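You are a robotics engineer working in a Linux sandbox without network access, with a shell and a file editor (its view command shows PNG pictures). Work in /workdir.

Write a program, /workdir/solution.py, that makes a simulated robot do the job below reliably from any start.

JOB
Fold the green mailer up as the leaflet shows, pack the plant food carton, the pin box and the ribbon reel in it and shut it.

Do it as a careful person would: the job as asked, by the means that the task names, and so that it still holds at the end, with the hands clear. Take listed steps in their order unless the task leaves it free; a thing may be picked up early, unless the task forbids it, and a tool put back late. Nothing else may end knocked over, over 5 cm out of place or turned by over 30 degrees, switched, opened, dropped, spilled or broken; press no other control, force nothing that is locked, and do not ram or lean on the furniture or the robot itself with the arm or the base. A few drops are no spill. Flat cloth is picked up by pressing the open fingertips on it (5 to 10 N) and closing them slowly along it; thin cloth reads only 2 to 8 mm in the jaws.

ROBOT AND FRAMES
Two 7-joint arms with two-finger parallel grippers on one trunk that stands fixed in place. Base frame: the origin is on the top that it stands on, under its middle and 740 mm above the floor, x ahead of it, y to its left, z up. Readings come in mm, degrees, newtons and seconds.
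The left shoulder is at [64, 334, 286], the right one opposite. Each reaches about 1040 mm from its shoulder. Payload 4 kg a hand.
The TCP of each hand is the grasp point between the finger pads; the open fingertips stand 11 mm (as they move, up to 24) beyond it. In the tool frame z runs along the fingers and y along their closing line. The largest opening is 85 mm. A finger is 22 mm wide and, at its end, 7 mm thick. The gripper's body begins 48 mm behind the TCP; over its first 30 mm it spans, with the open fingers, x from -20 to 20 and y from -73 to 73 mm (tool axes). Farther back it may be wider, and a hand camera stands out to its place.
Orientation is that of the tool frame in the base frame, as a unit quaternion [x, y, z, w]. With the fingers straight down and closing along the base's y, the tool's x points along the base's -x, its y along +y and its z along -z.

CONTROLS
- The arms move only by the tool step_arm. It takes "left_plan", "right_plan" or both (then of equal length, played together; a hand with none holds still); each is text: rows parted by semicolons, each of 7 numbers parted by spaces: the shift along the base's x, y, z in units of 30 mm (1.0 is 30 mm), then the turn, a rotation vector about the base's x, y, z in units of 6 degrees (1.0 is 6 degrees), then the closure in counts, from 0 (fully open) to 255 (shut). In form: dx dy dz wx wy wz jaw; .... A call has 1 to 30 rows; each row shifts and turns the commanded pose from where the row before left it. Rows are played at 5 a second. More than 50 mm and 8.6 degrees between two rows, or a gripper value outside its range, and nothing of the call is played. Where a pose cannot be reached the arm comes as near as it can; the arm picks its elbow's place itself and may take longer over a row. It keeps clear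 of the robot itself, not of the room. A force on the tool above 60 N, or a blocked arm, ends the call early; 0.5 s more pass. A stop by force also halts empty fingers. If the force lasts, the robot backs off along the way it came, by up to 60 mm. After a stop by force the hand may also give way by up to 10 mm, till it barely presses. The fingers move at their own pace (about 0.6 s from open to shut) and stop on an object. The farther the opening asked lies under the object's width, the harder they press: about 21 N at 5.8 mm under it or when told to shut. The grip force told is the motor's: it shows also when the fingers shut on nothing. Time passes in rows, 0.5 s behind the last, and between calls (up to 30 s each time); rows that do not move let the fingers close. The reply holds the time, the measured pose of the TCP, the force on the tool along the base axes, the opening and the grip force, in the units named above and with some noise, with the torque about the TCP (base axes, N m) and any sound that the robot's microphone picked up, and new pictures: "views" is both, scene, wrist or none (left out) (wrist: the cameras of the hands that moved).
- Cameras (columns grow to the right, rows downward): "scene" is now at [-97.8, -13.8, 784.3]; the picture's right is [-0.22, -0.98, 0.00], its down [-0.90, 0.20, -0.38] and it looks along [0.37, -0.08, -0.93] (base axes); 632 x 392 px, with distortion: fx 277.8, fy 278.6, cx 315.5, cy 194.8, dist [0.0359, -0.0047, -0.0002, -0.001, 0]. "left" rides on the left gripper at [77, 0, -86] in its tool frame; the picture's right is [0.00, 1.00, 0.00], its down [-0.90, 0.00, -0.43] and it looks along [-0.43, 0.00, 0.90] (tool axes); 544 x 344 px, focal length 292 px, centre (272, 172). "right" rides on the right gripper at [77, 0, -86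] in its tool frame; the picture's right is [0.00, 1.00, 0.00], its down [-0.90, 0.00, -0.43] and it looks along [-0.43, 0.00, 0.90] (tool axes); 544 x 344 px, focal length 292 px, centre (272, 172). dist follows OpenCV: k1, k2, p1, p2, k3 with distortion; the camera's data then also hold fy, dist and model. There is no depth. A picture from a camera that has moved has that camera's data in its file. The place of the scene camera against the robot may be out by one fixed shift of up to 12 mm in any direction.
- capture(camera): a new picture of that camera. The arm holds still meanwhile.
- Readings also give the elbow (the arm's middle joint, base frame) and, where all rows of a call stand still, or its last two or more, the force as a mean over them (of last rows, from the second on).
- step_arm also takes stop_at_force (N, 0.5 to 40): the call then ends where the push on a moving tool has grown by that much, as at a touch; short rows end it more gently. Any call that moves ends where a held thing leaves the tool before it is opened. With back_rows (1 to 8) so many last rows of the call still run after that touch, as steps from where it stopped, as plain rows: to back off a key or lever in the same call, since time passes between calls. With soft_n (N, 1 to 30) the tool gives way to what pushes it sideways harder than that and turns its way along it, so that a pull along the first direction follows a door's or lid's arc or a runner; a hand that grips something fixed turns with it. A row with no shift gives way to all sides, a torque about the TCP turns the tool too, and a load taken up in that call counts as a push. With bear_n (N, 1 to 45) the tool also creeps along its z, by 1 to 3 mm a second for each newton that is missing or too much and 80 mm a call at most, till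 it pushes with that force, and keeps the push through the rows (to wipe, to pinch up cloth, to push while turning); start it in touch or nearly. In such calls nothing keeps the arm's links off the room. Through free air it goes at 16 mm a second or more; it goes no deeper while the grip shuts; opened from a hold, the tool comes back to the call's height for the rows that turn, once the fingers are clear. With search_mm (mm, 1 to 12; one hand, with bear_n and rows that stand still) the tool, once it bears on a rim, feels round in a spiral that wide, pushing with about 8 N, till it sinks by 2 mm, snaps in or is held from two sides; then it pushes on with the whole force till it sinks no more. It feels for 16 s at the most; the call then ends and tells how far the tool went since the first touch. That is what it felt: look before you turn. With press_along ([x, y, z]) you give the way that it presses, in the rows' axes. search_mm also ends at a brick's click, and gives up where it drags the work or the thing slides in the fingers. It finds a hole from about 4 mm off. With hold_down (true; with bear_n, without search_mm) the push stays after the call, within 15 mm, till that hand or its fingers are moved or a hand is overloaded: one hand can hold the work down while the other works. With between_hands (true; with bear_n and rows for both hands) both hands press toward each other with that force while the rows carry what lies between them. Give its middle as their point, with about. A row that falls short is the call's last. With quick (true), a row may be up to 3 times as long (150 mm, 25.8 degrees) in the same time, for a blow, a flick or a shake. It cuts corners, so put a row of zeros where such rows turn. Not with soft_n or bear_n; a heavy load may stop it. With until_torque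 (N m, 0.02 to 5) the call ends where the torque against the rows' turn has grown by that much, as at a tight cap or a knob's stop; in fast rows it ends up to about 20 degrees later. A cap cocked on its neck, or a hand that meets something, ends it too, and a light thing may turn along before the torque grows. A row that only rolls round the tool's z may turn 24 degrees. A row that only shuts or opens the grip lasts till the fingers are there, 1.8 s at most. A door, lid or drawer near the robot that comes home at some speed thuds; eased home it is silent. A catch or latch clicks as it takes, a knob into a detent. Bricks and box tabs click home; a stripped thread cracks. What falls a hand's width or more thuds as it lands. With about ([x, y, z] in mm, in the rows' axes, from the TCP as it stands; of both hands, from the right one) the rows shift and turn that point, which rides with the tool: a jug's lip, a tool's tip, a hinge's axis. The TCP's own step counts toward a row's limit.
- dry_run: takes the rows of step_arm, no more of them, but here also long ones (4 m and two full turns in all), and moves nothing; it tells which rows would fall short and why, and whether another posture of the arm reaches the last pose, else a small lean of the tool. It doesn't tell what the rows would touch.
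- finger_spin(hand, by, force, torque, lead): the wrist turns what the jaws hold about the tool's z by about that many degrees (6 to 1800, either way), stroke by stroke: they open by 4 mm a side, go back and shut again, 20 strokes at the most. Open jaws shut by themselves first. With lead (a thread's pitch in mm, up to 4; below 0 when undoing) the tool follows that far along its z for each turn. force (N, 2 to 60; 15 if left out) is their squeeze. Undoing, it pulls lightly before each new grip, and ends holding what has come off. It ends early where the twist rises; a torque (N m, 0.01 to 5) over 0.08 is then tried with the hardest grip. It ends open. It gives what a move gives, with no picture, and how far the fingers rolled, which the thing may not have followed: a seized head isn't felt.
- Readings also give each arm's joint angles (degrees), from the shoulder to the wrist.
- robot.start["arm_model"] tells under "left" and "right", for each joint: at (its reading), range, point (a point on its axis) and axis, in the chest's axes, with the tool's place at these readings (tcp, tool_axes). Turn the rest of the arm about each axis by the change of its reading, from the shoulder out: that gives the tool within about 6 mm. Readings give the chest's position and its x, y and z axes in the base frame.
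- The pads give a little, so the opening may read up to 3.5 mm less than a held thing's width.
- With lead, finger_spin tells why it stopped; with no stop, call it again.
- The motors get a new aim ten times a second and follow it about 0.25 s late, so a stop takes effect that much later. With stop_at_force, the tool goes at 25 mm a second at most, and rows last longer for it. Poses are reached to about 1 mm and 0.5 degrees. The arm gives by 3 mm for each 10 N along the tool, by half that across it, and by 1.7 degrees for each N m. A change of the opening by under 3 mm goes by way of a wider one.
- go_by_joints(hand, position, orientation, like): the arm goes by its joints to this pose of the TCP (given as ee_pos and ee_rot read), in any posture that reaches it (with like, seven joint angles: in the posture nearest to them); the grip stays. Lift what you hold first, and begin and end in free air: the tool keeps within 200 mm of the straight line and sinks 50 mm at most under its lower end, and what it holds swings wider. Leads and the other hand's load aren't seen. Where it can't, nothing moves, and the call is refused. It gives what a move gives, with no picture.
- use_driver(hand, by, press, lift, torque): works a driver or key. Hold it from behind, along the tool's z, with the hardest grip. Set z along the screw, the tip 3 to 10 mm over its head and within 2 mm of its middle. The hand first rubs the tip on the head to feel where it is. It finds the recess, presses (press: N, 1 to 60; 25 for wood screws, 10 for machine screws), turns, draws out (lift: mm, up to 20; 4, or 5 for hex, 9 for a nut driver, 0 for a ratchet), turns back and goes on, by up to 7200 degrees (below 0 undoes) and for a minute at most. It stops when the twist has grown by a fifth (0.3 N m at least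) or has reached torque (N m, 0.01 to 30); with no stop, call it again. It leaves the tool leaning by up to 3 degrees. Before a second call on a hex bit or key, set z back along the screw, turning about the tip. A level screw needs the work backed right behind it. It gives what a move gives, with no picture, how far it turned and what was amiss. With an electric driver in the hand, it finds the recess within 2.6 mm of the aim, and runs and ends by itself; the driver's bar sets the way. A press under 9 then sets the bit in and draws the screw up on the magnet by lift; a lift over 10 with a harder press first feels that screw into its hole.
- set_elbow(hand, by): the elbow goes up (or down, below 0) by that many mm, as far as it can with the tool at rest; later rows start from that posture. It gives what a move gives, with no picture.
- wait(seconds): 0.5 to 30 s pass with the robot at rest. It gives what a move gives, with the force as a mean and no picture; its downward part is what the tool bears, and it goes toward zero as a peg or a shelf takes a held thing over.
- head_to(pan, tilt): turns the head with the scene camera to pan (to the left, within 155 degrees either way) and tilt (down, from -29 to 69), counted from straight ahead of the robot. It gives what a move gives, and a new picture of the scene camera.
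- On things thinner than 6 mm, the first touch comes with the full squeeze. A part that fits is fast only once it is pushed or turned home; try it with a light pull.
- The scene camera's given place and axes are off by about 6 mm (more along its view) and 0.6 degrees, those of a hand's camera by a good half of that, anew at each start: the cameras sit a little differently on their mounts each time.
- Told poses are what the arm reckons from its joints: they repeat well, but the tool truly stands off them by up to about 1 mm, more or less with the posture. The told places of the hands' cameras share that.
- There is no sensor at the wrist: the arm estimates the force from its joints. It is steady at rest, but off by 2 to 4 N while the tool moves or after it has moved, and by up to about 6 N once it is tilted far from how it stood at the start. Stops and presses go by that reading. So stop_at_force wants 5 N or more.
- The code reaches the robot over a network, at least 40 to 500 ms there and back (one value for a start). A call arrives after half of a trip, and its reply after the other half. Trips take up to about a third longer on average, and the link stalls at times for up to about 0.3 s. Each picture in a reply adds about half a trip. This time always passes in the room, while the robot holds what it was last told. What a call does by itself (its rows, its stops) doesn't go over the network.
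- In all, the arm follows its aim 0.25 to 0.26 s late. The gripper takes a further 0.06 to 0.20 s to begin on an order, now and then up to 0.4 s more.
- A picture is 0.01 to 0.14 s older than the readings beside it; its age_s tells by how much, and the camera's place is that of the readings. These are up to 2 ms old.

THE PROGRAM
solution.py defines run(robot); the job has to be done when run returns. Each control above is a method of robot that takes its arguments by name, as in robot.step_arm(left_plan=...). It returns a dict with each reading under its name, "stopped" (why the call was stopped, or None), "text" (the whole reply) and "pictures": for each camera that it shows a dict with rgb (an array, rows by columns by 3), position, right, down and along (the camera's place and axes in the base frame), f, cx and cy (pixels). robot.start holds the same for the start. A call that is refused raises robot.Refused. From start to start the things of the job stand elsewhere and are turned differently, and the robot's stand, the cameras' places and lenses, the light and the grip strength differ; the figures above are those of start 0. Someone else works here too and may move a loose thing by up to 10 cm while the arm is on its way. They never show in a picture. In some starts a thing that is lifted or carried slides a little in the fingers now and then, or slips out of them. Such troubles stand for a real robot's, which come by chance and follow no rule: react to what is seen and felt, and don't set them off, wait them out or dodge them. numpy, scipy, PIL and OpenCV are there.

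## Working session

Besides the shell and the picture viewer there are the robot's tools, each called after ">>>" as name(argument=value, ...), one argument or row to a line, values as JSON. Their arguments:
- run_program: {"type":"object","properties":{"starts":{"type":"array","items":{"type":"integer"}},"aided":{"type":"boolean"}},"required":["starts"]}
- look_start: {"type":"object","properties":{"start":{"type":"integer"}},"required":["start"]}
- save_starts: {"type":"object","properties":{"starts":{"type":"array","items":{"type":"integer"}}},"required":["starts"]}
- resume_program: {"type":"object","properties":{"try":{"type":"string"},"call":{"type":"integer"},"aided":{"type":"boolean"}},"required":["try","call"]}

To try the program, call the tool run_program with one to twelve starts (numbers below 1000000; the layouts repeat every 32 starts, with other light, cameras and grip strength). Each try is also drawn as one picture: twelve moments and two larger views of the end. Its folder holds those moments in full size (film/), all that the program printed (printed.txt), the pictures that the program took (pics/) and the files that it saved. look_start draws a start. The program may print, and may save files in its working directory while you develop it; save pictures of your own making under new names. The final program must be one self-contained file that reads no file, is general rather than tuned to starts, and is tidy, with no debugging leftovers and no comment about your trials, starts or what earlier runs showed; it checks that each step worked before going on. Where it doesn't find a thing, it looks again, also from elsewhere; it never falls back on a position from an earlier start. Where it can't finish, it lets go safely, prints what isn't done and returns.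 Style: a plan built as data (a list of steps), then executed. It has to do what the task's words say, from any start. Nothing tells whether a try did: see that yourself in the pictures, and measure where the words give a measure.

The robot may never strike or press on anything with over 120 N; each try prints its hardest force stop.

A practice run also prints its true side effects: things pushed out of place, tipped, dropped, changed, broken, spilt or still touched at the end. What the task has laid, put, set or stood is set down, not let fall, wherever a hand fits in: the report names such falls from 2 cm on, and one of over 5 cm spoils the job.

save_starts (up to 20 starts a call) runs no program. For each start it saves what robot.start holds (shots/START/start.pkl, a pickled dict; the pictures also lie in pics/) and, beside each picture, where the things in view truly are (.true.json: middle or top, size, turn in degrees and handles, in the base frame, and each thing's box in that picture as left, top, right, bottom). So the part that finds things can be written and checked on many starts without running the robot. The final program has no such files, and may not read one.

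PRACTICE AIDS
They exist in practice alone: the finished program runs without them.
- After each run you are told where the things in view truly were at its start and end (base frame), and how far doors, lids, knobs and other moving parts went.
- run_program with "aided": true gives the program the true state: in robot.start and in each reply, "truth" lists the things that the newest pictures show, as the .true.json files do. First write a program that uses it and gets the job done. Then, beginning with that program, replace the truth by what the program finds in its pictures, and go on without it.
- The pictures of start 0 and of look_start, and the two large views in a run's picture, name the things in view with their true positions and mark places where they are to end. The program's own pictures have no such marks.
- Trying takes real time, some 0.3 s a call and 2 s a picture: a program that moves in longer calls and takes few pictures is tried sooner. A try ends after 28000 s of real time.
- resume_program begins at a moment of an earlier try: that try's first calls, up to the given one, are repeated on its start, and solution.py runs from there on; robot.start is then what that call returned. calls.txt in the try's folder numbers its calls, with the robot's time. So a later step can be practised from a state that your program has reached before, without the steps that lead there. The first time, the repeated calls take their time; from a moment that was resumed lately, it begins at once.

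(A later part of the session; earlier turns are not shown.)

```bash
cd /workdir && cat my/src/d_vision.py my/src/e_moves.py
```

```text
# ---------------------------------------------------------------- seeing

BEIGE = np.float32([200, 178, 138])

# For each colour, a mix of the channels that is high on it and nought on the table and in its shadows.
TINT = {GREEN: (-0.645, 1, -0.355), YELLOW: (0.33, 0.4, -1), PURPLE: (0.645, -1, 0.355), PINK: (0.645, -1, 0.355)}


def table_colour(rgb):
    hue, saturation, value = cv2.split(cv2.cvtColor(rgb / 255, cv2.COLOR_RGB2HSV))
    beige = (hue > 24) & (hue < 64) & (saturation > 0.15) & (saturation < 0.42) & (value > 0.45)
    if beige.sum() < 500:
        return BEIGE
    return np.median(rgb[beige & (value > 0.75 * np.percentile(value[beige], 90))], axis=0)


def colour_labels(rgb):
    """What each pixel shows, in a picture that is balanced so that the table is BEIGE."""
    hue, saturation, value = cv2.split(cv2.cvtColor(rgb / BEIGE[0], cv2.COLOR_RGB2HSV))
    labels = np.full(hue.shape, UNKNOWN, np.uint8)
    labels[(saturation < 0.3) & (value < 0.62)] = FLOOR
    labels[(saturation < 0.19) & (value > 0.8)] = CLUTTER
    labels[(hue > 10) & (hue < 35) & (saturation > 0.48) & (value > 0.3)] = CLUTTER
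    labels[(hue > 26) & (hue < 62) & (saturation > 0.22) & (saturation < 0.41) & (value > 0.66)] = TABLE
    labels[(hue > 35) & (hue < 62) & (saturation > np.interp(value, [0.5, 0.9], [0.65, 0.42])) & (value > 0.45)] = YELLOW
    labels[(hue > 90) & (hue < 162) & (saturation > 0.2) & (value > 0.15)] = GREEN
    labels[(hue > 250) & (hue < 316) & (saturation > 0.2) & (value > 0.25)] = PURPLE
    labels[((hue > 322) | (hue < 4)) & (saturation > 0.24) & (value > 0.4)] = PINK
    return labels


class View:
    """One picture. Its mount (a shift and a small turn, in the camera's axes) corrects the
    camera's told place; the array is shared by all pictures of that camera."""

    def __init__(self, camera, picture, mount, arms):
        self.camera, self.mount, self.arms = camera, mount, arms
        self.told_eye = np.array(picture["position"], float)
        self.told_axes = np.array([picture["right"], picture["down"], picture["along"]], float)
        self.focal = vec(picture["f"], picture.get("fy", picture["f"]))
        self.centre = vec(picture["cx"], picture["cy"])
        self.distortion = picture.get("dist", np.zeros(5))
        rgb = cv2.GaussianBlur(np.asarray(picture["rgb"], np.float32), (0, 0), 0.7)
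        self.rgb = rgb * (BEIGE / table_colour(rgb))
        self.labels = colour_labels(self.rgb)
        self.size = vec(rgb.shape[1], rgb.shape[0])

    @property
    def eye(self):
        return self.told_eye + self.mount[:3] @ self.told_axes

    @property
    def axes(self):
        return turn(self.mount[3:]).T @ self.told_axes

    def project(self, points):
        """Pixels of base points; those that cannot be in the picture come far outside it."""
        local = (points - self.eye) @ self.axes.T
        x, y = np.moveaxis(local[..., :2] / np.maximum(local[..., 2:], 1.0), -1, 0)
        k1, k2, p1, p2, k3 = self.distortion
        r2 = x * x + y * y
        radial = 1 + r2 * (k1 + r2 * (k2 + r2 * k3))
        bent = np.stack([x * radial + 2 * p1 * x * y + p2 * (r2 + 2 * x * x),
                         y * radial + 2 * p2 * x * y + p1 * (r2 + 2 * y * y)], axis=-1)
        return np.where((r2 < 3)[..., None], bent * self.focal + self.centre, -1e3)

    def within(self, pixels, border=0):
        return ((pixels >= border) & (pixels <= self.size - 1 - border)).all(axis=-1)

    def label_at(self, points):
        pixels = self.project(points)
        column, row = np.moveaxis(np.clip(np.rint(pixels), 0, self.size - 1).astype(int), -1, 0)
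        return np.where(self.within(pixels), self.labels[row, column], UNKNOWN)

    def hidden(self, points, margin=0.0, trunk=TRUNK):
        """Whether the robot stands between the camera and each point."""
        balls = np.vstack([self.arms, trunk])
        balls = balls[norm(balls[:, :3] - self.eye) > balls[:, 3] + 15]
        centres = balls[:, :3] - self.eye
        radii = balls[:, 3] + margin * np.minimum(norm(centres) / 300, 1)
        along = unit(points - self.eye) @ centres.T
        between = (along > 0) & (along < norm(points - self.eye)[..., None] + radii / 2)
        return (between & (dot(centres, centres) - along ** 2 < radii ** 2)).any(axis=-1)

    def colour_ends(self, colour, points, out, reach):
        """Look along out, within reach mm of each point, for where a colour ends. Gives the
        pixels per mm there, how many mm farther out it ends, and whether an end was found."""
        if not len(points):
            return np.zeros(0), np.zeros(0), np.zeros(0, bool)
        pixels = self.project(points)
        outward = self.project(points + out) - pixels
        scale = norm(outward)
        window = np.clip(reach * scale, 1.5, 30)
        steps = np.arange(-np.ceil(window.max()) - 3, np.ceil(window.max()) + 3.1, 0.5)
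        lines = np.float32(pixels[:, None] + steps[:, None] * unit(outward)[:, None])
        profile = cv2.remap(self.rgb, lines, None, cv2.INTER_LINEAR, borderMode=cv2.BORDER_REPLICATE) @ TINT[colour]
        inner, outer, offset = profile[:, 2:-8], profile[:, 8:-2], abs(steps[5:-5]) / window[:, None]
        score = np.where(offset <= 1, (inner - 1.8 * np.maximum(outer, 0)) * (1 - 0.4 * offset), 0)
        near = score.argmax(axis=1)[:, None] + np.arange(10)
        fall = np.take_along_axis(-np.diff(profile, axis=1), near, axis=1)
        fall = np.maximum(fall - 0.4 * fall.max(axis=1, keepdims=True), 1e-6)
        shift = dot(fall, steps[near] + 0.25) / fall.sum(axis=1)
        return scale, shift / scale, (score.max(axis=1) > 8) & (abs(shift) <= window)


Edges = namedtuple("Edges", "panel point out scale shift found")


def visible_edges(view, frames, chosen):
    """Points of the mailer's edges at which green should end in this view: their panel,
    their place and their outward direction across the line of sight."""
    eye = view.eye
    panel, is_cut = BLANK.edge_panel[chosen], BLANK.edge_is_cut[chosen]
    rotations = frames[0][panel]
    middle = apply(rotations, BLANK.edge_point[chosen]) + frames[1][panel]
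    in_plane = apply(rotations, BLANK.edge_out[chosen])
    face = rotations[:, :, 2] * np.sign(dot(eye - middle, rotations[:, :, 2]))[:, None]
    out = unit(np.cross(np.cross(face, in_plane), middle - eye))
    out *= np.sign(dot(out, in_plane))[:, None]
    point = middle + 1.5 * np.where(is_cut[:, None], face, out)
    pixels = view.project(point)
    scale = norm(view.project(point + out) - pixels)
    keep = view.within(pixels, 6) & (dot(out, in_plane) > 0.2) & ~view.hidden(point, 3)
    panel, is_cut, face, point, out, scale = (a[keep] for a in (panel, is_cut, face, point, out, scale))
    if keep.any():
        in_front = range_to_card(frames, eye, point - out * (2 / scale)[:, None]) > norm(point - eye) - 8
        behind = range_to_card(frames, eye, point + out * (3 / scale + 1)[:, None])
        rim_shows = is_cut & (-3 * dot(face, out) * scale > 1.8) & (behind > norm(point - eye) - 8)
        keep = in_front & (np.isinf(behind) | rim_shows)
        panel, point, out = panel[keep], point[keep], out[keep]
    return panel, point, out


def match_edges(view, frames, reach, chosen=slice(None)):
    panel, point, out = visible_edges(view, frames, chosen)
    return Edges(panel, point, out, *view.colour_ends(GREEN, point, out, reach))


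def edge_weights(scale, shift, reach):
    noise = np.hypot(0.6, 0.8 / scale)
    return noise ** -2.0 / (1 + (shift / np.maximum(noise, reach / 3)) ** 2) ** 2


def fit_mailer(mailer, views, reaches=(14, 10, 7, 5, 4, 3, 3), calibrate=False):
    """Bring the mailer's place and creases (with calibrate, also the cameras' mounts) into
    line with the edges in the views. Gives the share of its edges that were found."""
    mounts = {view.camera: view.mount for view in views} if calibrate else {}
    expected = mailer.angles.copy()
    leeway = np.concatenate([vec(50, 50, 20), mailer.doubt]
                            + [vec(3, 3, 4, 0.3, 0.3, 0.3) * (2 if name == "scene" else 1) for name in mounts])
    for reach in reaches:
        frames = mailer.frames()
        axes, hinges = apply(frames[0], BLANK.axes), apply(frames[0], BLANK.hinges) + frames[1]
        normal = np.diag(leeway ** -2.0)
        pull = normal @ np.concatenate([np.zeros(3), expected - mailer.angles, *(-m for m in mounts.values())])
        found = []
        for view in views:
            edges = match_edges(view, frames, reach)
            found.extend(edges.found)
            panel, point, out, scale, shift, _ = (a[edges.found] for a in edges)
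            lever = np.radians(dot(np.cross(axes, point[:, None] - hinges), out[:, None]))
            swing = np.radians(np.cross(point - frames[1][0], out)[:, 2:])
            camera = -np.hstack([out @ view.told_axes.T,
                                 np.radians(np.cross(point - view.eye, out)) @ view.told_axes.T])
            slopes = np.hstack([out[:, :2], swing, lever * BLANK.carried_by[panel]]
                               + [camera * (name == view.camera) for name in mounts])
            weight = edge_weights(scale, shift, reach)
            normal += slopes.T @ (slopes * weight[:, None])
            pull += slopes.T @ (weight * shift)
        change = np.linalg.solve(normal, pull)
        mailer.place = mailer.place + change[:3]
        mailer.angles = mailer.angles + change[3:3 + len(PANELS)]
        for mount, step in zip(mounts.values(), change[3 + len(PANELS):].reshape(-1, 6)):
            mount += step
    return np.mean(found) if len(found) >= 20 else 0.0


def choose_angles(mailer, views, names, options):
    """Set some creases to those of the optional angles that the edges in the views bear out best."""
    creases = [INDEX[name] for name in names]
    chosen = BLANK.carried_by[BLANK.edge_panel][:, creases].any(axis=1)

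    def support(angles):
        mailer.angles[creases] = angles
        matches = [match_edges(view, mailer.frames(), 4, chosen) for view in views]
        return sum(dot(edges.found * np.exp(-(edges.shift / 4) ** 2) - 0.3, np.minimum(edges.scale, 1))
                   for edges in matches)

    mailer.angles[creases] = max(options, key=support)
    mailer.doubt[creases] = 5.0


def search_colour(views, colour, shape, centre, span, yaws):
    """The place, within span mm of a centre and at one of the yaws, where a shape's points cover most of a colour."""
    cell = 6
    levels, level = np.unique(np.rint(shape[:, 2] / 8) * 8, return_inverse=True)
    inner, rim = span // cell, int(norm(shape[:, :2]).max() / cell) + 1
    offsets = np.mgrid[-inner - rim:inner + rim + 1, -inner - rim:inner + rim + 1, 0:1][..., 0]
    ground = np.moveaxis(offsets, 0, -1) * cell + vec(*centre[:2], 0)
    worth = np.zeros(CLUTTER + 1, np.float32)
    worth[[colour, TABLE]] = 1, -1
    evidence = [sum(worth[view.label_at(ground + UP * z)] for view in views) for z in levels]
    size, best = 2 * inner + 1, []
    for yaw in yaws:
        cells = np.rint(shape @ about_z(yaw).T / cell).astype(int)[:, :2] + rim
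        total = sum(evidence[k][i:i + size, j:j + size] for (i, j), k in zip(cells, level))
        total = cv2.GaussianBlur(total, (0, 0), 1.0)
        peak = np.array(np.unravel_index(total.argmax(), total.shape))
        best.append((total.max(), *(centre[:2] + (peak - inner) * cell), yaw))
    return vec(*max(best)[1:])


def find_good(good, views, centre, span, base=0.0):
    """The place of a good that lies flat at this height within span mm of a centre, or None."""
    place = search_colour(views, good.colour, good.top() + UP * base, centre, span,
                          [0] if good.is_round else range(0, 180, 10))
    rim, rim_out = good.rim()
    for reach in (16, 12, 9, 6, 5, 5):
        normal, pull, found = np.diag(vec(30, 30, 30) ** -2), np.zeros(3), []
        for view in views:
            point, level_out = to_base(place, rim) + UP * base, rim_out @ about_z(place[2]).T
            if not good.is_round:
                point[dot(level_out, view.eye - point) > 0, 2] = base
            out = unit(np.cross(np.cross(UP, level_out), point - view.eye))
            out *= np.sign(dot(out, level_out))[:, None]
            keep = view.within(view.project(point), 6) & ~view.hidden(point)
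            scale, shift, seen = view.colour_ends(good.colour, point[keep], out[keep], reach)
            slopes = np.hstack([out[:, :2], np.radians(np.cross(point - vec(*place[:2], 0), out)[:, 2:])])[keep]
            weight = edge_weights(scale, shift, reach) * seen
            normal += slopes.T @ (slopes * weight[:, None])
            pull += slopes.T @ (weight * shift)
            found.append(seen.sum() / len(rim))
        place = place + np.linalg.solve(normal, pull)
    covered = max((view.label_at(to_base(place, good.top()) + UP * base) == good.colour).mean() for view in views)
    return place if max(found) > 0.6 and covered > 0.35 else None


# ---------------------------------------------------------------- hand movements
# Each function gives waypoints in the mailer's frame, or a list of strokes made of such
# waypoints, for the hand of side s. Card springs back, so flaps are bent well past square.

Flap = namedtuple("Flap", "hinge out length axes")


def extent(axes, direction, width=0):
    """How far the fingers' ends stand out from their middle in a direction."""
    return 11 * abs(axes[:, 0] @ direction) + (6 + width / 2) * abs(axes[:, 1] @ direction)


def off_contact(axes, normal):
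    """From where shut fingers touch a face with this normal to the middle of their ends."""
    return axes[:, :2] @ (vec(11, 6) * np.tanh(8 * normal @ axes[:, :2]))


def watching(s, roll=0):
    return Way(vec(135 * s, -45, 215), leaning(6, 0, roll * s - 90), 85)


def holding_down(x, y, lean, width):
    axes = leaning(lean)
    down = Way(vec(x, y, 3 + extent(axes, UP)), axes, width)
    return [down.shifted(z=107), down.shifted(z=12), down.shifted(z=-8, rows=4)]


def feeling_edge(flap):
    return [at_edge(flap, flap.length + 8, 100), at_edge(flap, flap.length + 8, 12),
            at_edge(flap, flap.length + 6, -2, 3), at_edge(flap, flap.length - 4, -2, 4)]


def lifting_edge(flap, radius, top):
    """Push on the flap's edge and take it up by friction."""
    return [at_edge(flap, radius * cosd(a), (radius + 2) * sind(a) - 2)
            for a in (0, 3, 7, 12, *np.linspace(18, top, 7))]


def at_edge(flap, distance, height, rows=1):
    tip = flap.hinge + flap.out * (distance + extent(flap.axes, flap.out)) + UP * (height + extent(flap.axes, UP))
    return Way(tip, flap.axes, 0, rows)


def behind_flap(flap, angle, radius, rows=1):
    normal = flap.out * sind(angle) - UP * cosd(angle)
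    tip = (flap.hinge + 1.5 * (UP + normal) + radius * (flap.out * cosd(angle) + UP * sind(angle))
           + off_contact(flap.axes, normal if angle > 90 else flap.out))
    tip[2] = max(tip[2], extent(flap.axes, UP) + 4)
    return Way(tip, flap.axes, 0, rows)


def bending_over(lifted, flap, angle, seconds):
    """Go round behind a lifted flap, push it over to the angle, hold it there and let it come back."""
    length, radius = flap.length, flap.length - 13
    there = [behind_flap(lifted, 65, length + 8), behind_flap(lifted, 45, length + 14),
             behind_flap(flap, 45, length + 14), behind_flap(flap, 9, length + 10), behind_flap(flap, 12, length - 6)]
    there += [behind_flap(flap, a, radius + np.interp(a, [20, 70, 100], [3, -6, 0])) for a in np.linspace(22, angle, 12)]
    back = [behind_flap(flap, a, radius) for a in np.linspace(angle, 0.6 * angle - 8, 5)[1:]]
    return [there, [behind_flap(flap, angle, radius, 5 * seconds)],
            back + [behind_flap(flap, 0.6 * angle - 12, length + 25)]]


def front_wall_flap(s, x=22, lean=0):
    return Flap(vec(x * s, -56.5, 0), vec(0, -1, 0), 69, leaning(lean, lean * s))


def inner_wall_flap(s):
    return Flap(vec(169.2 * s, 0, 0), vec(s, 0, 0), 66, leaning(22))


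def back_ear_flap(s, y=75, outward=0):
    return Flap(vec(90 * s, y, 0), vec(s, 0, 0), 50.5, leaning(30, outward * s))


def sweeping_front_ear(s, angle=158):
    axes = leaning(10)

    def at(a, rows=1):
        normal = vec(s * sind(a), -cosd(a), 0)
        hinge = vec(90 * s, np.interp(a, [40, 90, 150], [-57, -62, -70]), np.interp(a, [15, 45], [22, 35]))
        tip = hinge + np.interp(a, [0, 60, 120], [41, 44, 38]) * vec(s * cosd(a), sind(a), 0)
        return Way(tip + 1.5 * normal + off_contact(axes, normal) * vec(1, 1, 0), axes, 0, rows)

    before = Way(vec(131 * s, -122, 22), axes)
    return [[before.shifted(z=80), before] + [at(a) for a in np.linspace(-10, 45, 6)],
            [at(a) for a in np.linspace(55, angle, 10)] + [at(angle, 18)],
            [at(a) for a in np.linspace(angle, 80, 5)[1:]] + [at(80).shifted(z=75)]]


def righting_front_wall(s, further=0.0):
    def at(y, z, rows=1):
        return Way(vec(75 * s, y, z), leaning(10), 0, rows)

    return [[at(-122, 100), at(-122, 44), at(-76, 46), at(-67 + further, 46, 3)], [at(-85, 50), at(-90, 100)]]


def taking_back_ear(s):
    pinch = Way(vec(91 * s, 92, 26), leaning(25))
    return [pinch.shifted(z=70, width=40), pinch.but(width=40), pinch.but(rows=4), pinch.but(rows=2)]


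def raising_back_wall(s, start=0.0, angle=87.0):
    """The wall is pushed up by the rear edge of its folded ear."""
    def at(a, push, rows=1):
        axes = leaning(np.interp(a, [0, 60], [3, 18]))
        along, above = 65 - push, np.interp(a, [30, 80], [17, 25])
        contact = vec(90.5 * s, 56.5 + along * cosd(a) - above * sind(a), 1.5 + along * sind(a) + above * cosd(a))
        return Way(contact - 11 * axes[:, 0], axes, 0, rows)

    return [[at(start, -10).shifted(z=75), at(start, -10), at(start, 4, 3)],
            [at(a, 6) for a in np.linspace(start + 5, angle, 18)]]


def leaving_floor(s):
    return [[Way(vec(23 * s, 0, 20), leaning(12), 50), Way(vec(30 * s, 0, 50), leaning(15), 40),
             Way(vec(50 * s, 0, 90), leaning(15), 30), taking_raised_ear(s)[0]]]


def taking_raised_ear(s):
    pinch = Way(vec(90 * s, 26, 4.5), leaning(17))
    return [pinch.shifted(0, -25, 85, width=30), pinch.shifted(z=5, width=30),
            pinch.shifted(z=4, width=10, rows=2), pinch.but(width=10, rows=2), pinch.but(rows=3)]


def astride_side(s, x, z, outward=0.0, width=0.0, lean=28.0, rows=1):
    """The inner finger's end is at (x, z); the outer finger is outside the side wall."""
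    inner = vec(s * x, 8, z + 11 * sind(lean))
    return Way(inner + vec(s * cosd(outward), 0, -sind(outward)) * width / 2, leaning(lean, s * outward), width, rows)


def raising_side(s):
    """Get under the inner wall, stand the outer wall up and break the crease along its top."""
    def under(wall, flap, width):
        crease = vec(93.2, 1.5) + 76 * vec(cosd(wall), sind(wall))
        along = vec(cosd(wall + flap), sind(wall + flap))
        x, z = crease + (48 * along if wall + flap > 65 else 66 * along - 18 * vec(cosd(65), sind(65)))
        return astride_side(s, x + 8, z - 6, 25, width, np.interp(wall, [30, 90], [18, 28]))

    def path(*stations):
        return [astride_side(s, *station) for station in stations]

    stages = ((0, 25, 0), (0, 33, 0), (0, 42, 0), (0, 50, 5), (5, 55, 15), (12, 60, 25), (20, 60, 35),
              (30, 60, 45), (42, 60, 58), (54, 60, 58), (66, 60, 62), (78, 60, 70), (88, 65, 76))
    return [path((246, 100, 25, 0, 18), (246, 9, 25, 0, 18)) + [under(*stage) for stage in stages],
            path((42, 80, 25, 74), (41, 78, 25, 60)),
            path((41, 80, 20, 66), (41, 82, 0, 60), (41, 82, 0, 47, 28, 2)),
            path((40, 76, 0, 47), (38, 71, 0, 47)),
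            path((36, 67, 0, 47), (34, 63, 0, 47), (34, 63, 0, 47, 28, 10)),
            path((40, 85, 0, 47), (70, 120, 0, 47), (125, 120, 25, 58))]


def rolling_side_in(s):
    """Roll the inner wall over the ears and down, till its tabs are at the slots."""
    def rolled(angle, radius):
        outward = np.interp(angle, [190, 225, 250], [25, 8, 0])
        x = 86.2 + radius * cosd(angle) + 1.5 * sind(angle)
        z = 71 + radius * sind(angle) - 1.5 * cosd(angle) - 5 * abs(sind(angle))
        return astride_side(s, x, z, outward, (96.5 - x) / cosd(outward))

    return [[astride_side(s, x, z, 25, 58) for x, z in ((125, 120), (113, 97), (95, 85), (73, 78), (42, 76))],
            [rolled(angle, 48) for angle in (183, 192, 205)],
            [rolled(angle, 50) for angle in (218, 230, 242, 252, 259, 265, 270)],
            [astride_side(s, 84.5, z, 0, 10.5, rows=rows) for z, rows in ((15, 2), (4, 3), (-3, 3))]
            + [astride_side(s, 89.7, -3, rows=4)],
            [astride_side(s, 89.7, 8, rows=2), astride_side(s, 74.7, 12, 0, 30, rows=3),
             astride_side(s, 74.7, 40, 0, 30), astride_side(s, 74.7, 95, 0, 30).shifted(y=-30)]]


def seating_side(s, height=68):
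    top = Way(vec(87.5 * s, -25, height), leaning(25))
    return [[top.shifted(z=35), top.shifted(z=16), top.but(rows=6)], [top.shifted(z=35)]]


def taking_side_wall(s, y):
    pinch = Way(vec(89.7 * s, y, 45), leaning(25))
    return [pinch.shifted(0, -20, 55, width=30), pinch.but(width=30), pinch.but(rows=4), pinch.shifted(z=-4, rows=2)]


def leaning_on_side_wall(s):
    """One finger of the open hand rests on the wall; the rest of the hand is clear of the lid."""
    rest = Way(vec(91 * s, 0, 66) + 40 * vec(s * cosd(28), 0, -sind(28)), leaning(10, 28 * s), 80)
    return [rest.shifted(z=44), rest.shifted(z=14), rest.but(rows=4)]


def sweeping_wing(s, lid_y=69.0, lift=True):
    """lid_y is where the lid stands at the height of the wing's tip."""
    def at(a, radius, rows=1):
        tip = vec(s * (82 + radius * cosd(a) + np.interp(a, [110, 150], [7, 0])),
                  lid_y - radius * sind(a) + np.interp(a, [40, 118, 175], [7, -8.5, -1]), 122)
        return Way(tip, leaning(35), 0, rows)

    if lift:
        start = [[at(0, 80), at(0, 63), at(0, 54, 3)], [at(a, 54) for a in (5, 10, 16, 23, 30, 40, 50, 60)]]
    else:
        start = [[at(0, 80), at(0, 46), at(30, 46), at(55, 48)]]
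    return start + [[at(70, 50), at(85, 46)] + [at(a, 44) for a in (100, 115, 130, 145)],
                    [at(160, 44), at(175, 44), at(175, 44, 15)],
                    [at(a, 44) for a in (150, 125, 100, 80)] + [at(60, 80)]]


def across(s, lean):
    """Axes of a hand whose jaws close along the mailer's Y."""
    return leaning(lean, 0, 90 + 90 * s)


def bending_tuck(s, hinge_y=63.7, lid=-7.0):
    """Pinch the upright tuck flap and bend it forward; lid is the lid's forward lean."""
    def at(lean, fold, width=0, height=37, rows=1):
        tip = (vec(25 * s, hinge_y, 70) + 109.6 * vec(0, -sind(lean), cosd(lean))
               + height * vec(0, -sind(lean + fold), cosd(lean + fold)))
        return Way(tip, across(s, lean + fold), width, rows)

    return [[at(lid, -lid, 60, 90), at(lid, -lid, 60), at(lid, -lid, rows=4)],
            [at(*angles) for angles in np.linspace((lid, -lid), (-25, 82), 8)] + [at(-25, 82, rows=8)],
            [at(-15, 62), at(-5, 42), at(-5, 42, 30, rows=3), at(-5, 42, 30, 90)]]


def on_lid(s, y, z, lean, width, rows=1):
    """The front finger's end is at (y, z)."""
    return Way(vec(10 * s, y, z) + width / 2 * vec(0, cosd(lean), sind(lean)), across(s, lean), width, rows)


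def shutting_lid(s):
    """The rear finger pushes the lid down while the front one steers the tuck behind the front wall."""
    strokes = (((30, 265, 10, 0), (100, 250, 10, 0), (100, 172, 10, 0)),
               ((70, 174, 8, 0), (35, 168, 4, 20)),
               ((5, 155, 0, 45), (-20, 140, 0, 55), (-45, 138, 0, 55), (-66, 136, 0, 55)),
               ((-63, 126, 6, 56), (-57, 116, 12, 56), (-51, 107, 18, 54), (-44, 99, 23, 52)),
               ((-46, 90, 27, 52), (-48, 80, 31, 52)),
               ((-49, 78, 20, 52), (-50, 77, 10, 52), (-50, 76, 0, 52)),
               ((-50, 71, 0, 52, 3),),
               ((-50, 100, 0, 52),))
    return [[on_lid(s, *station) for station in stroke] for stroke in strokes]


def pressing_lid(s):
    return [[on_lid(s, -40, z, 0, 0, rows) for z, rows in ((100, 3), (80, 1), (70.5, 3), (70.5, 12))],
            [on_lid(s, -40, 130, 0, 0)]]


def opened(way, width):
    """The same place of the hand with the jaws this far open."""
    return way.backed(finger_overhang(way.width) - finger_overhang(width), width=width, squeeze=False)


def gripping(good, lean):
    """The hold on a good, in a frame under its middle that has X toward the hand's camera."""
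    return Way(UP * (3.5 + 11 * abs(sind(lean))), turn([0, lean, 0]) @ hanging(0), good.width, 1, True)


def reaching_for(grip):
    open_hand = grip.but(width=min(grip.width + 28, 85), squeeze=False)
    return [open_hand.backed(distance) for distance in (110, 65, 24, 0)]


def lowering_in(good, lean, camera_bearing, height):
    grip = gripping(good, lean).at(vec(0, 1, camera_bearing))
    return [grip.shifted(y=-26, z=105), grip.shifted(y=-3, z=80), grip.shifted(z=height + 14), grip.shifted(z=height - 1)]


def standing_aside(s):
    """Places (base frame) at which a hand is out of the way and sees its side of the bench."""
    return [Way(vec(x, y * s, 370), turn([0, 18, 0]) @ hanging(0), 85) for x, y in ((410, 450), (350, 330), (290, 240))]


def joined(*stroke_lists):
    return [way for strokes in stroke_lists for stroke in strokes for way in stroke]
```

```bash
cd /workdir && cat my/src/f_room.py; sed -n 1,260p my/src/g_job.py
```

```text
# ---------------------------------------------------------------- the bench, and ways about it

CELL = 10
GROUND = np.moveaxis(np.mgrid[-500:1200:CELL, -1000:1000:CELL, 0:1][..., 0], 0, -1).astype(float)


def on_plan(plan, points):
    """What a plan of the ground says at these points."""
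    cells = np.rint((points[..., :2] - GROUND[0, 0, :2]) / CELL)
    return plan[tuple(np.moveaxis(np.clip(cells, 0, np.array(plan.shape) - 1).astype(int), -1, 0))]


def distance_plan(mask):
    """How far each cell lies from a region (below 0: within it)."""
    if not mask.any():
        return np.full(mask.shape, 1e3)
    outside, inside = ndimage.distance_transform_edt(~mask), ndimage.distance_transform_edt(mask)
    return CELL * np.where(mask, 0.5 - inside, outside - 0.5)


def convex(mask):
    outline = cv2.convexHull(cv2.findNonZero(np.uint8(mask)))
    return cv2.fillConvexPoly(np.zeros(mask.shape, np.uint8), outline, 1) > 0


class Room:
    """The bench top, the things on it that are not part of the job, and the frame behind them."""

    def __init__(self, views, blank_place):
        labels = np.array([np.where(view.hidden(GROUND, 20, PEDESTALS), UNKNOWN, view.label_at(GROUND))
                           for view in views])
        bare = ndimage.binary_opening((labels == TABLE).any(axis=0), iterations=2)
        pieces = ndimage.label(bare)[0]
        if not bare[norm(GROUND) < 700].any():
            raise Trouble("the bench is not in view")
        top = convex(np.isin(pieces, pieces[bare & (norm(GROUND) < 700)]))
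        near = norm(GROUND[..., :2] - blank_place[:2]) < 330
        bare[near] |= BLANK.margin(to_local(blank_place, GROUND[near])) > -12
        other = (labels == CLUTTER).any(axis=0) & top & ~bare
        pieces, count = ndimage.label(ndimage.binary_dilation(other, iterations=12, mask=top & ~bare))
        height = np.zeros(top.shape)
        for piece in (other & (pieces == n + 1) for n in range(count)):
            if piece.sum() > 40 and distance_plan(convex(piece)).min() < -20:
                height = np.maximum(height, self.heights(convex(piece) & ~bare, views[0].eye))
        self.within, self.clear = -distance_plan(top), distance_plan(height > 0)
        self.points = np.vstack([GROUND[height > z] + UP * z for z in range(0, 280, 14)])
        self.back = self.back_edge(top, height > 0)

    @staticmethod
    def heights(piece, eye):
        """A large thing is taken to rise like a leaning board from its near edge."""
        if piece.sum() < 400:
            return 100.0 * piece
        toward = unit((eye - GROUND) * vec(1, 1, 0))
        depth = CELL * sum(on_plan(piece, GROUND + toward * step) for step in range(0, 200, CELL))
        return np.minimum(10 + 1.35 * depth, 270) * piece

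    @staticmethod
    def back_edge(top, taken):
        """The outward normal and the offset of the long edge at which the other things stand."""
        corners = cv2.boxPoints(cv2.minAreaRect(np.float32(GROUND[top][:, :2])))
        normal = unit(vec(*min(corners[1] - corners[0], corners[2] - corners[1], key=norm), 0))
        if not taken.any():
            return normal, np.inf
        normal *= np.sign(normal @ (GROUND[taken].mean(axis=0) - GROUND[top].mean(axis=0)))
        return normal, (GROUND[top] @ normal).max()


class Space:
    """What one arm has to keep clear of: the room, some more points, and the other arm's balls."""

    def __init__(self, room, side, things=(), other_arm=None):
        self.room, self.side, self.other_arm = room, side, other_arm
        self.tree = cKDTree(np.vstack([room.points, *things]))

    def cost(self, ways):
        """For each waypoint: nought if the arm can be there, else by how much it cannot."""
        arm = Arm(self.side, ways)
        balls = arm.balls()
        centres, radii = balls[..., :3], balls[..., 3]
        normal, offset = self.room.back
        free = np.minimum(self.tree.query(centres, distance_upper_bound=70)[0], offset - 10 - centres @ normal)
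        cost = arm.strain() + shortfall(free - radii, 8).max(axis=1)
        return cost if self.other_arm is None else cost + shortfall(gap(balls, self.other_arm), 10)

    def flight(self, start, goal, last_joint):
        """The clearest of some arcs round the shoulder from one waypoint to another."""
        first, last = to_polar(self.side, start), to_polar(self.side, goal)
        first[5] = wrap(first[5] + self.side * last_joint) - self.side * last_joint
        part = np.linspace(0, 1, 3 + int(max(norm(goal.tip - start.tip) / 45, abs(last[5] - first[5]) / 16)))
        paths = []
        for lift, pull in itertools.product((-1000, 0, 60, 130, 220), (0, -70, 70)):
            polar = first + part[:, None] * (last - first)
            polar[:, 1] += pull * np.sin(np.pi * part)
            polar[:, 2] = np.maximum(polar[:, 2], max(first[2], last[2]) + lift)
            rising, sinking = (np.linspace(a, b, int(abs(b[2] - a[2]) / 45 + 0.99) + 1)[1:]
                               for a, b in ((first, polar[0]), (polar[-1], last)))
            polar = np.vstack([rising, polar[1:], sinking])
            widths = np.linspace(start.width, goal.width, len(polar))
            paths.append([from_polar(self.side, row, goal.but(width=width)) for row, width in zip(polar, widths)])
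        return min(paths, key=lambda path: self.cost(path).sum() + len(path))


def best_place(room, nominal, card, work):
    """The place near a nominal one that has room for these points of the card and for
    work = {side: waypoints}, with the bench under every fingertip that goes down to it."""
    spaces = {side: Space(room, side) for side in work}
    low = np.array([way.tip for ways in work.values() for way in ways if way.tip[2] < 6] + [np.zeros(3)])

    def cost(place):
        points = to_base(place, card)
        raised = np.c_[points, np.where(points[:, 2] > 15, 0, -1e3)]
        return (sum(spaces[side].cost([way.at(place) for way in ways[::3]]).max() for side, ways in work.items())
                + shortfall(on_plan(room.clear, points), 10).max() + 3 * shortfall(gap(raised, TRUNK), 12)
                + 2 * shortfall(on_plan(room.within, to_base(place, low)), 5).max()
                + 0.1 * norm((place - nominal) * vec(1, 1, 3)))

    steps = [vec(*step) * vec(1, 1, 0.4) for step in itertools.product((0, -1, 1), repeat=3)]
    best = nominal
    for size in (32, 32, 16, 16, 8, 8, 4):
        best = min((best + size * step for step in steps), key=cost)
    return best


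class Route:
    """The best ways to slide the flat blank to a goal, from everywhere on a grid."""

    MIDDLE = vec(0, 52, 0)
    OUTLINE = BLANK.edge_point[BLANK.edge_is_cut][::3]
    STEP = vec(20, 20, 15)

    def __init__(self, room, goal):
        self.room = room
        grid = np.moveaxis(np.mgrid[-9:20, -32:33, 0:24], 0, -1)
        self.nodes = self.centred(goal) + grid.reshape(-1, 3) * self.STEP
        index = np.arange(len(self.nodes)).reshape(grid.shape[:3])
        toll = np.concatenate([self.toll(nodes) for nodes in np.array_split(self.nodes, 20)])
        tails = np.concatenate([np.roll(index, step, (0, 1, 2)).ravel()
                                for step in list(itertools.product((-1, 0, 1), repeat=3))[:13]])
        heads = np.tile(index.ravel(), 13)
        weights = self.length(self.nodes[heads] - self.nodes[tails]) * (2 + toll[heads] + toll[tails])
        self.onward = dijkstra(sparse.csr_matrix((weights, (heads, tails))), False, index[9, 32, 0], True)[1]

    @classmethod
    def centred(cls, place, sign=1):
        """The place of the blank's middle; with sign -1, the other way round."""
        return vec(*to_base(place, sign * cls.MIDDLE)[:2], place[2])

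    @staticmethod
    def length(change):
        return np.hypot(norm(change[..., :2]), 3.5 * wrap(change[..., 2]))

    def toll(self, nodes):
        turned = (self.OUTLINE - self.MIDDLE) @ turn(nodes[:, 2:] * UP).transpose(0, 2, 1)
        return (0.3 * shortfall(on_plan(self.room.clear, nodes[:, None] + turned), 25).max(axis=1)
                + 0.05 * shortfall(np.minimum(on_plan(self.room.within, nodes) - 30, nodes[:, 0]), 130))

    def onward_from(self, place):
        """The places of the blank from here to the goal."""
        node, path = self.length(self.nodes - self.centred(place)).argmin(), []
        while node >= 0:
            path.append(self.centred(self.nodes[node], -1))
            node = self.onward[node]
        return path

    def stops(self, place):
        """The places on the way that one straight stroke can reach, the farthest first."""
        here, nodes = self.centred(place), np.array([self.centred(stop) for stop in self.onward_from(place)])
        nodes[:, 2] = here[2] + wrap(nodes[:, 2] - here[2])
        allowed = np.maximum.accumulate(self.toll(np.vstack([here, nodes])))[1:] + 2
        return [self.centred(node, -1) for n, node in enumerate(nodes) if n == min(1, len(nodes) - 1) or (
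            n > 1 and self.length(node - here) < 185 and self.toll(np.linspace(here, node, 6)).max() < allowed[n])][::-1]


def drag_stroke(spaces, place, goal):
    """Paths for two fingertips that drag the blank to a goal, and what is amiss with them.
    The tips slip on the card, so they have to shift and turn farther than it does."""
    axes = turn([0, 25, 0]) @ hanging(0)
    spots = BLANK.face_point[BLANK.margin(BLANK.face_point) > 18]
    pairs = np.random.default_rng(0).choice(spots, (6000, 2))
    pairs = pairs[(abs(norm(pairs[:, 0] - pairs[:, 1]) - 215) < 60)
                  & (to_base(goal, pairs[:, 0] - pairs[:, 1])[:, 1] > goal[1])]
    start, end = to_base(place, pairs), to_base(goal, pairs)
    middle = start.mean(axis=1, keepdims=True)
    parts = np.linspace(0, 1, 5)
    tips = np.array([middle + part / 0.8 * (end.mean(axis=1, keepdims=True) - middle)
                     + (start - middle) @ about_z(part / 0.55 * (goal[2] - place[2])).T for part in parts])
    tips[..., 2] = 3 + extent(axes, UP)
    amiss = sum(shortfall(BLANK.margin(to_local(place + part * (goal - place), at.reshape(-1, 3))), 20)
                for part, at in zip(parts, tips)).reshape(-1, 2).sum(axis=1)
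    amiss += shortfall(on_plan(spaces[1].room.within, tips), 15).max(axis=(0, 2))
    for n, side in enumerate(HAND):
        cells, cell = np.unique(np.rint(tips[:, :, n].reshape(-1, 3) / CELL), axis=0, return_inverse=True)
        amiss += spaces[side].cost([Way(tip, axes) for tip in cells * CELL])[cell].reshape(5, -1).max(axis=0)
    effort = 0.02 * norm(tips[-1] - tips[0]).max(axis=1) + 0.01 * norm(pairs.mean(axis=1) - Route.MIDDLE)
    options = []
    for pair in np.argsort(amiss + effort)[:150]:
        paths = {side: [Way(tip, axes) for tip in tips[:, pair, n]] for n, side in enumerate(HAND)}
        crowding = shortfall(gap(*(Arm(side, paths[side]).balls() for side in HAND)), 12).max()
        options.append((amiss[pair] + crowding + effort[pair], amiss[pair] + crowding, paths))
    return min(options, key=lambda option: option[0])[1:]


# ---------------------------------------------------------------- holds and work places

Hold = namedtuple("Hold", "ways force least_grip")

HOLDS = {(name, s): hold for s in HAND for name, hold in {
    "floor corner": Hold(holding_down(66 * s, 32, 3, 60), 36, 0),
    "floor": Hold(holding_down(23 * s, 0, 12, 50), 36, 0),
    "back ear": Hold(taking_back_ear(s), 0, 1),
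    "raised ear": Hold(taking_raised_ear(s), 30, 1),
    "wall": Hold(taking_side_wall(s, -5), 0, 5),
    "wall's end": Hold(taking_side_wall(s, -25), 0, 5),
    "wall's top": Hold(leaning_on_side_wall(s), 22, 0)}.items()}

SIDE_WALL = {s: [part(s, name) for name in ("outer wall", "wall top", "inner wall")] for s in HAND}
EARS_IN = {"front wall": 86, **{name: 90 for name in PANELS if "ear" in name}}
ONE_SIDE_IN = {**EARS_IN, "back wall": 84, **dict.fromkeys(SIDE_WALL[1], 90)}
OPEN_BOX = {**ONE_SIDE_IN, **dict.fromkeys(SIDE_WALL[-1], 90)}


def creasing(s):
    wall, ear, front = inner_wall_flap(s), back_ear_flap(s), front_wall_flap(s)
    strokes = [feeling_edge(wall), feeling_edge(ear), HOLDS["floor corner", s].ways]
    if s < 0:
        strokes += [feeling_edge(front), *bending_over(front, front_wall_flap(s, 72, 15), 153, 1)]
    return joined(strokes, sweeping_front_ear(s), bending_over(ear, back_ear_flap(s, 68, 8), 162, 1))


# A work place: where it is best, the shapes that the mailer takes there, and what the hands
# do there. The lid can only rise in the gap between the mast and an arm's pedestal.
Station = namedtuple("Station", "nominal shapes work")

STATIONS = {
    "middle": Station(vec(210, 0, 90), [{}], {s: creasing(s) for s in HAND}),
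    "gap": Station(vec(308, -139, 90), [{**EARS_IN, "back wall": angle} for angle in (0, 8, 25, 45)],
                   {1: joined(raising_back_wall(1), raising_side(1), rolling_side_in(1)),
                    -1: HOLDS["floor", -1].ways + HOLDS["raised ear", -1].ways}),
    "packing": Station(vec(240, 32, 90), [ONE_SIDE_IN],
                       {1: joined(sweeping_wing(1), bending_tuck(1), shutting_lid(1)),
                        -1: joined(raising_side(-1), rolling_side_in(-1), sweeping_wing(-1))})}

LEANS = (0, 10, -12, 20, -25, 30, 38)
Grasp = namedtuple("Grasp", "cost side lean bearing put")


# ---------------------------------------------------------------- basic skills

class Worker:
    """Knows where things are, and can look, travel, hold, pick and put."""

    def __init__(self, robot):
        self.rig = Rig(robot)
        self.mounts = {camera: np.zeros(6) for camera in ("scene", *HAND.values())}
        self.room = None
        self.mailer = Mailer()
        self.lying = {}     # good: its place on the bench
        self.holds = {}     # side: the name of its hold and the mailer's place as it took it
        self.loads = {}     # side: waypoints that put the good in that hand back

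    # ---- looking

    def as_views(self, pictures):
        arms = np.vstack([self.rig.body(side) for side in HAND])
        return [View(camera, pictures[camera], mount, arms) for camera, mount in self.mounts.items() if camera in pictures]

    def views(self, *cameras):
        return self.as_views({camera: self.rig.call("capture", camera=camera)["pictures"][camera]
                              for camera in cameras or self.mounts})

    def outlooks(self):
        """Views of the whole bench, from one place of the head and the hands after another."""
        for n, pan in enumerate((0, 35, -35)):
            self.go_aside(*HAND, skip=n)
            scene = self.as_views(self.rig.call("head_to", pan=pan, tilt=69)["pictures"])
            if pan:
                self.rig.call("head_to", pan=0, tilt=69)
            yield scene + self.views(*HAND.values())

    def locate_mailer(self, views, calibrate=False):
        """Fit the mailer to the views; if it is not where it was, search for it round about."""
        place, angles = self.mailer.place, self.mailer.angles.copy()
        if fit_mailer(self.mailer, views, calibrate=calibrate) > 0.7:
            return
        self.mailer.place, self.mailer.angles = np.zeros(3), angles
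        self.mailer.place = search_colour(views, GREEN, self.mailer.surface(), place, 150, place[2] + np.arange(-40, 41, 4))
        if fit_mailer(self.mailer, views, (22, 14, 10, 7, 5, 4, 3, 3)) < 0.5:
            self.mailer.place, self.mailer.angles = place, angles
            raise Trouble("the mailer does not look as it should")

    def look(self, creases=(), options=()):
        """Look at the mailer from close by; the named creases may stand at any of the optional angles."""
        self.travel({side: watching(side).at(self.mailer.place) for side in HAND if side not in self.holds})
        views = self.views()
        if creases:
            choose_angles(self.mailer, views, creases, options)
        self.locate_mailer(views)
        return views

    def measure(self, crease, least=-16):
        self.look([crease], range(least, 125, 7))
        return self.mailer[crease]

    def find(self, goods):
        """Find where these goods lie on the bench."""
        missing = list(goods)
        for views in self.outlooks():
            places = {good: find_good(good, views, vec(200, 0), 800) for good in missing}
            self.lying.update({good: place for good, place in places.items() if place is not None})
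            missing = [good for good in missing if places[good] is None]
            if not missing:
                return
        raise Trouble(f"the {missing[0].name} is nowhere to be seen")

    # ---- moving

    def space(self, side, box=None, but=None, mind_other_arm=False):
        things = [to_base(place, good.top()) for good, place in self.lying.items() if good != but]
        card = (box or self.mailer).surface()
        return Space(self.room, side, things + [card[card[:, 2] > 8]], self.rig.body(-side) if mind_other_arm else None)

    def travel(self, goals, pace=1.4):
        """Take the hands through free air to goals = {side: waypoint}, together if there is room for that."""
        paths = {}
        for side, goal in goals.items():
            aim = self.rig.aim[side]
            if norm(goal.tip - aim.tip) + norm(turn_between(aim.axes, goal.axes)) + abs(goal.width - aim.width) > 6:
                space = self.space(side, mind_other_arm=len(goals) == 1)
                paths[side] = space.flight(aim, goal, self.rig.reading(side, "joint angles")[6])
        if len(paths) == 2 and self.rig.crowding(paths, pace) > 0:
            self.go_aside(1)
            for side in (-1, 1):
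                self.travel({side: goals[side]}, pace)
        elif paths:
            self.rig.move(paths, pace)

    def go_aside(self, *sides, skip=0):
        options = {side: standing_aside(side)[skip:] for side in sides}
        self.travel({side: ways[self.space(side).cost(ways).argmin()] for side, ways in options.items()})

    def follow(self, side, strokes):
        for stroke in strokes:
            self.rig.move({side: [way.at(self.mailer.place) for way in stroke]})

    def play(self, side, strokes):
        self.travel({side: strokes[0][0].at(self.mailer.place)})
        self.follow(side, strokes)

    # ---- holding the mailer

    def take_hold(self, name, side):
        hold = HOLDS[name, side]
        above, near, *rest = (way.at(self.mailer.place) for way in hold.ways)
        self.travel({side: above})
        if not self.rig.move({side: [near]}, touch=20 if hold.least_grip else None):
            raise Trouble(f"the fingers landed on the card above the {name}")
        self.rig.move({side: rest})
        self.holds[side] = name, self.mailer.place
        if self.rig.reading(side, "grip_width") < hold.least_grip:
            self.let_go(side)
            raise Trouble(f"the fingers missed the {name}")

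    def let_go(self, side):
        name, place = self.holds.pop(side)
        self.rig.move({side: [way.but(rows=2).at(place) for way in HOLDS[name, side].ways[-2::-1]]})

    def keep_hold(self, wanted):
        """Hold the mailer as wanted = (name, side) says, or not at all."""
        for side, (name, _) in list(self.holds.items()):
            if (name, side) != wanted:
                self.let_go(side)
                self.look()
        if wanted:
            if not self.holds:
                self.take_hold(*wanted)
            if HOLDS[wanted].force:
                self.rig.press(wanted[1], HOLDS[wanted].force)

    # ---- picking and putting

    def best_grasp(self, good, place, put, box=None):
        """The easiest way to take a good; put(side, lean) gives the cost and the waypoints of putting it down."""
        options = []
        for side in HAND:
            space = self.space(side, box, but=good)
            for lean in LEANS:
                cost, ways = put(side, lean)
                for heading in place[2] + np.arange(0, 360, 30 if good.is_round else 180):
                    reach = reaching_for(gripping(good, lean).at(vec(*place[:2], heading)))
                    effort = abs(lean) / 50 + norm(reach[-1].tip - SHOULDER[side]) / 500
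                    options.append(Grasp(cost + space.cost(reach).max() + effort, side, lean, heading, ways))
        return min(options, key=lambda grasp: grasp.cost)

    def pick(self, good, choose):
        """Take a good from the bench; choose(good) gives the grasp for where it lies. Gives that grasp."""
        for _ in range(4):
            place, grasp = self.lying[good], choose(good)
            side, grip = grasp.side, gripping(good, grasp.lean)
            self.go_aside(-side)
            self.travel({side: reaching_for(grip.at(vec(*place[:2], grasp.bearing)))[0]})
            seen = find_good(good, self.views(HAND[side]), place, 140)
            if seen is None:
                self.find([good])
                continue
            self.lying[good] = seen
            turned = 0 if good.is_round else wrap(seen[2] - place[2], 180)
            if norm(seen[:2] - place[:2]) < 20 and abs(turned) < 12:
                self.close_on(good, side, grip.at(vec(*seen[:2], grasp.bearing + turned)))
                return grasp
        raise Trouble(f"the {good.name} does not stay put")

    def close_on(self, good, side, grip):
        *approach, down = reaching_for(grip)
        self.rig.move({side: approach[1:]})
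        if not self.rig.move({side: [down]}, touch=9) and self.rig.aim[side].tip[2] > down.tip[2] + 4:
            raise Trouble(f"a finger landed on the {good.name}")
        self.rig.move({side: [grip.but(width=good.width + 3, squeeze=False, rows=2), grip.but(rows=2), grip.shifted(z=25, rows=2)]})
        self.loads[side] = [grip.shifted(z=z) for z in (60, 25, 12, -1)]
        del self.lying[good]
        self.check_load(good, side)

    def check_load(self, good, side):
        if abs(self.rig.reading(side, "grip_width") - good.width) > 8:
            raise Trouble(f"the {good.name} is not in the fingers")

    def put(self, side, ways):
        """Set the load down along these waypoints, and go back along them."""
        if not self.rig.move({side: ways[2:]}, touch=22) and self.rig.aim[side].tip[2] > ways[-1].tip[2] + 12:
            raise Trouble("something is in the way of setting down")
        self.release(side, ways)

    def release(self, side, ways):
        width = min(float(self.rig.reading(side, "grip_width")) + 8, 85)
        self.rig.aim[side] = opened(self.rig.aim[side], width)
        del self.loads[side]
        self.rig.move({side: [self.rig.aim[side].but(rows=4)] + [opened(way, width) for way in ways[-2::-1]]}, 0.7)

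    def transfer(self, good, choose):
        grasp = self.pick(good, choose)
        self.travel({grasp.side: grasp.put[0]}, 0.9)
        self.rig.move({grasp.side: grasp.put[1:2]}, 0.7)
        self.check_load(good, grasp.side)
        self.put(grasp.side, grasp.put)
        return grasp

    def recover(self):
        """After a mishap: put back what is carried, and draw back the hands that hold nothing."""
        for side in HAND:
            aim, width = self.rig.aim[side], float(self.rig.reading(side, "grip_width"))
            if side in self.loads and width > 10:
                ways = self.loads[side]
                self.rig.move({side: [aim.shifted(z=shortfall(aim.tip[2], 110))]}, 0.7)
                self.travel({side: ways[0]}, 0.9)
                self.rig.move({side: ways[1:]}, touch=12)
                self.release(side, ways)
            elif side not in self.holds:
                self.loads.pop(side, None)
                self.rig.aim[side] = aim = opened(aim, min(width + 10, 85))
                self.rig.move({side: [aim.backed(3, rows=3), aim.backed(3 + shortfall(aim.tip[2], 140))]}, 0.5)


# ---------------------------------------------------------------- the steps
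```

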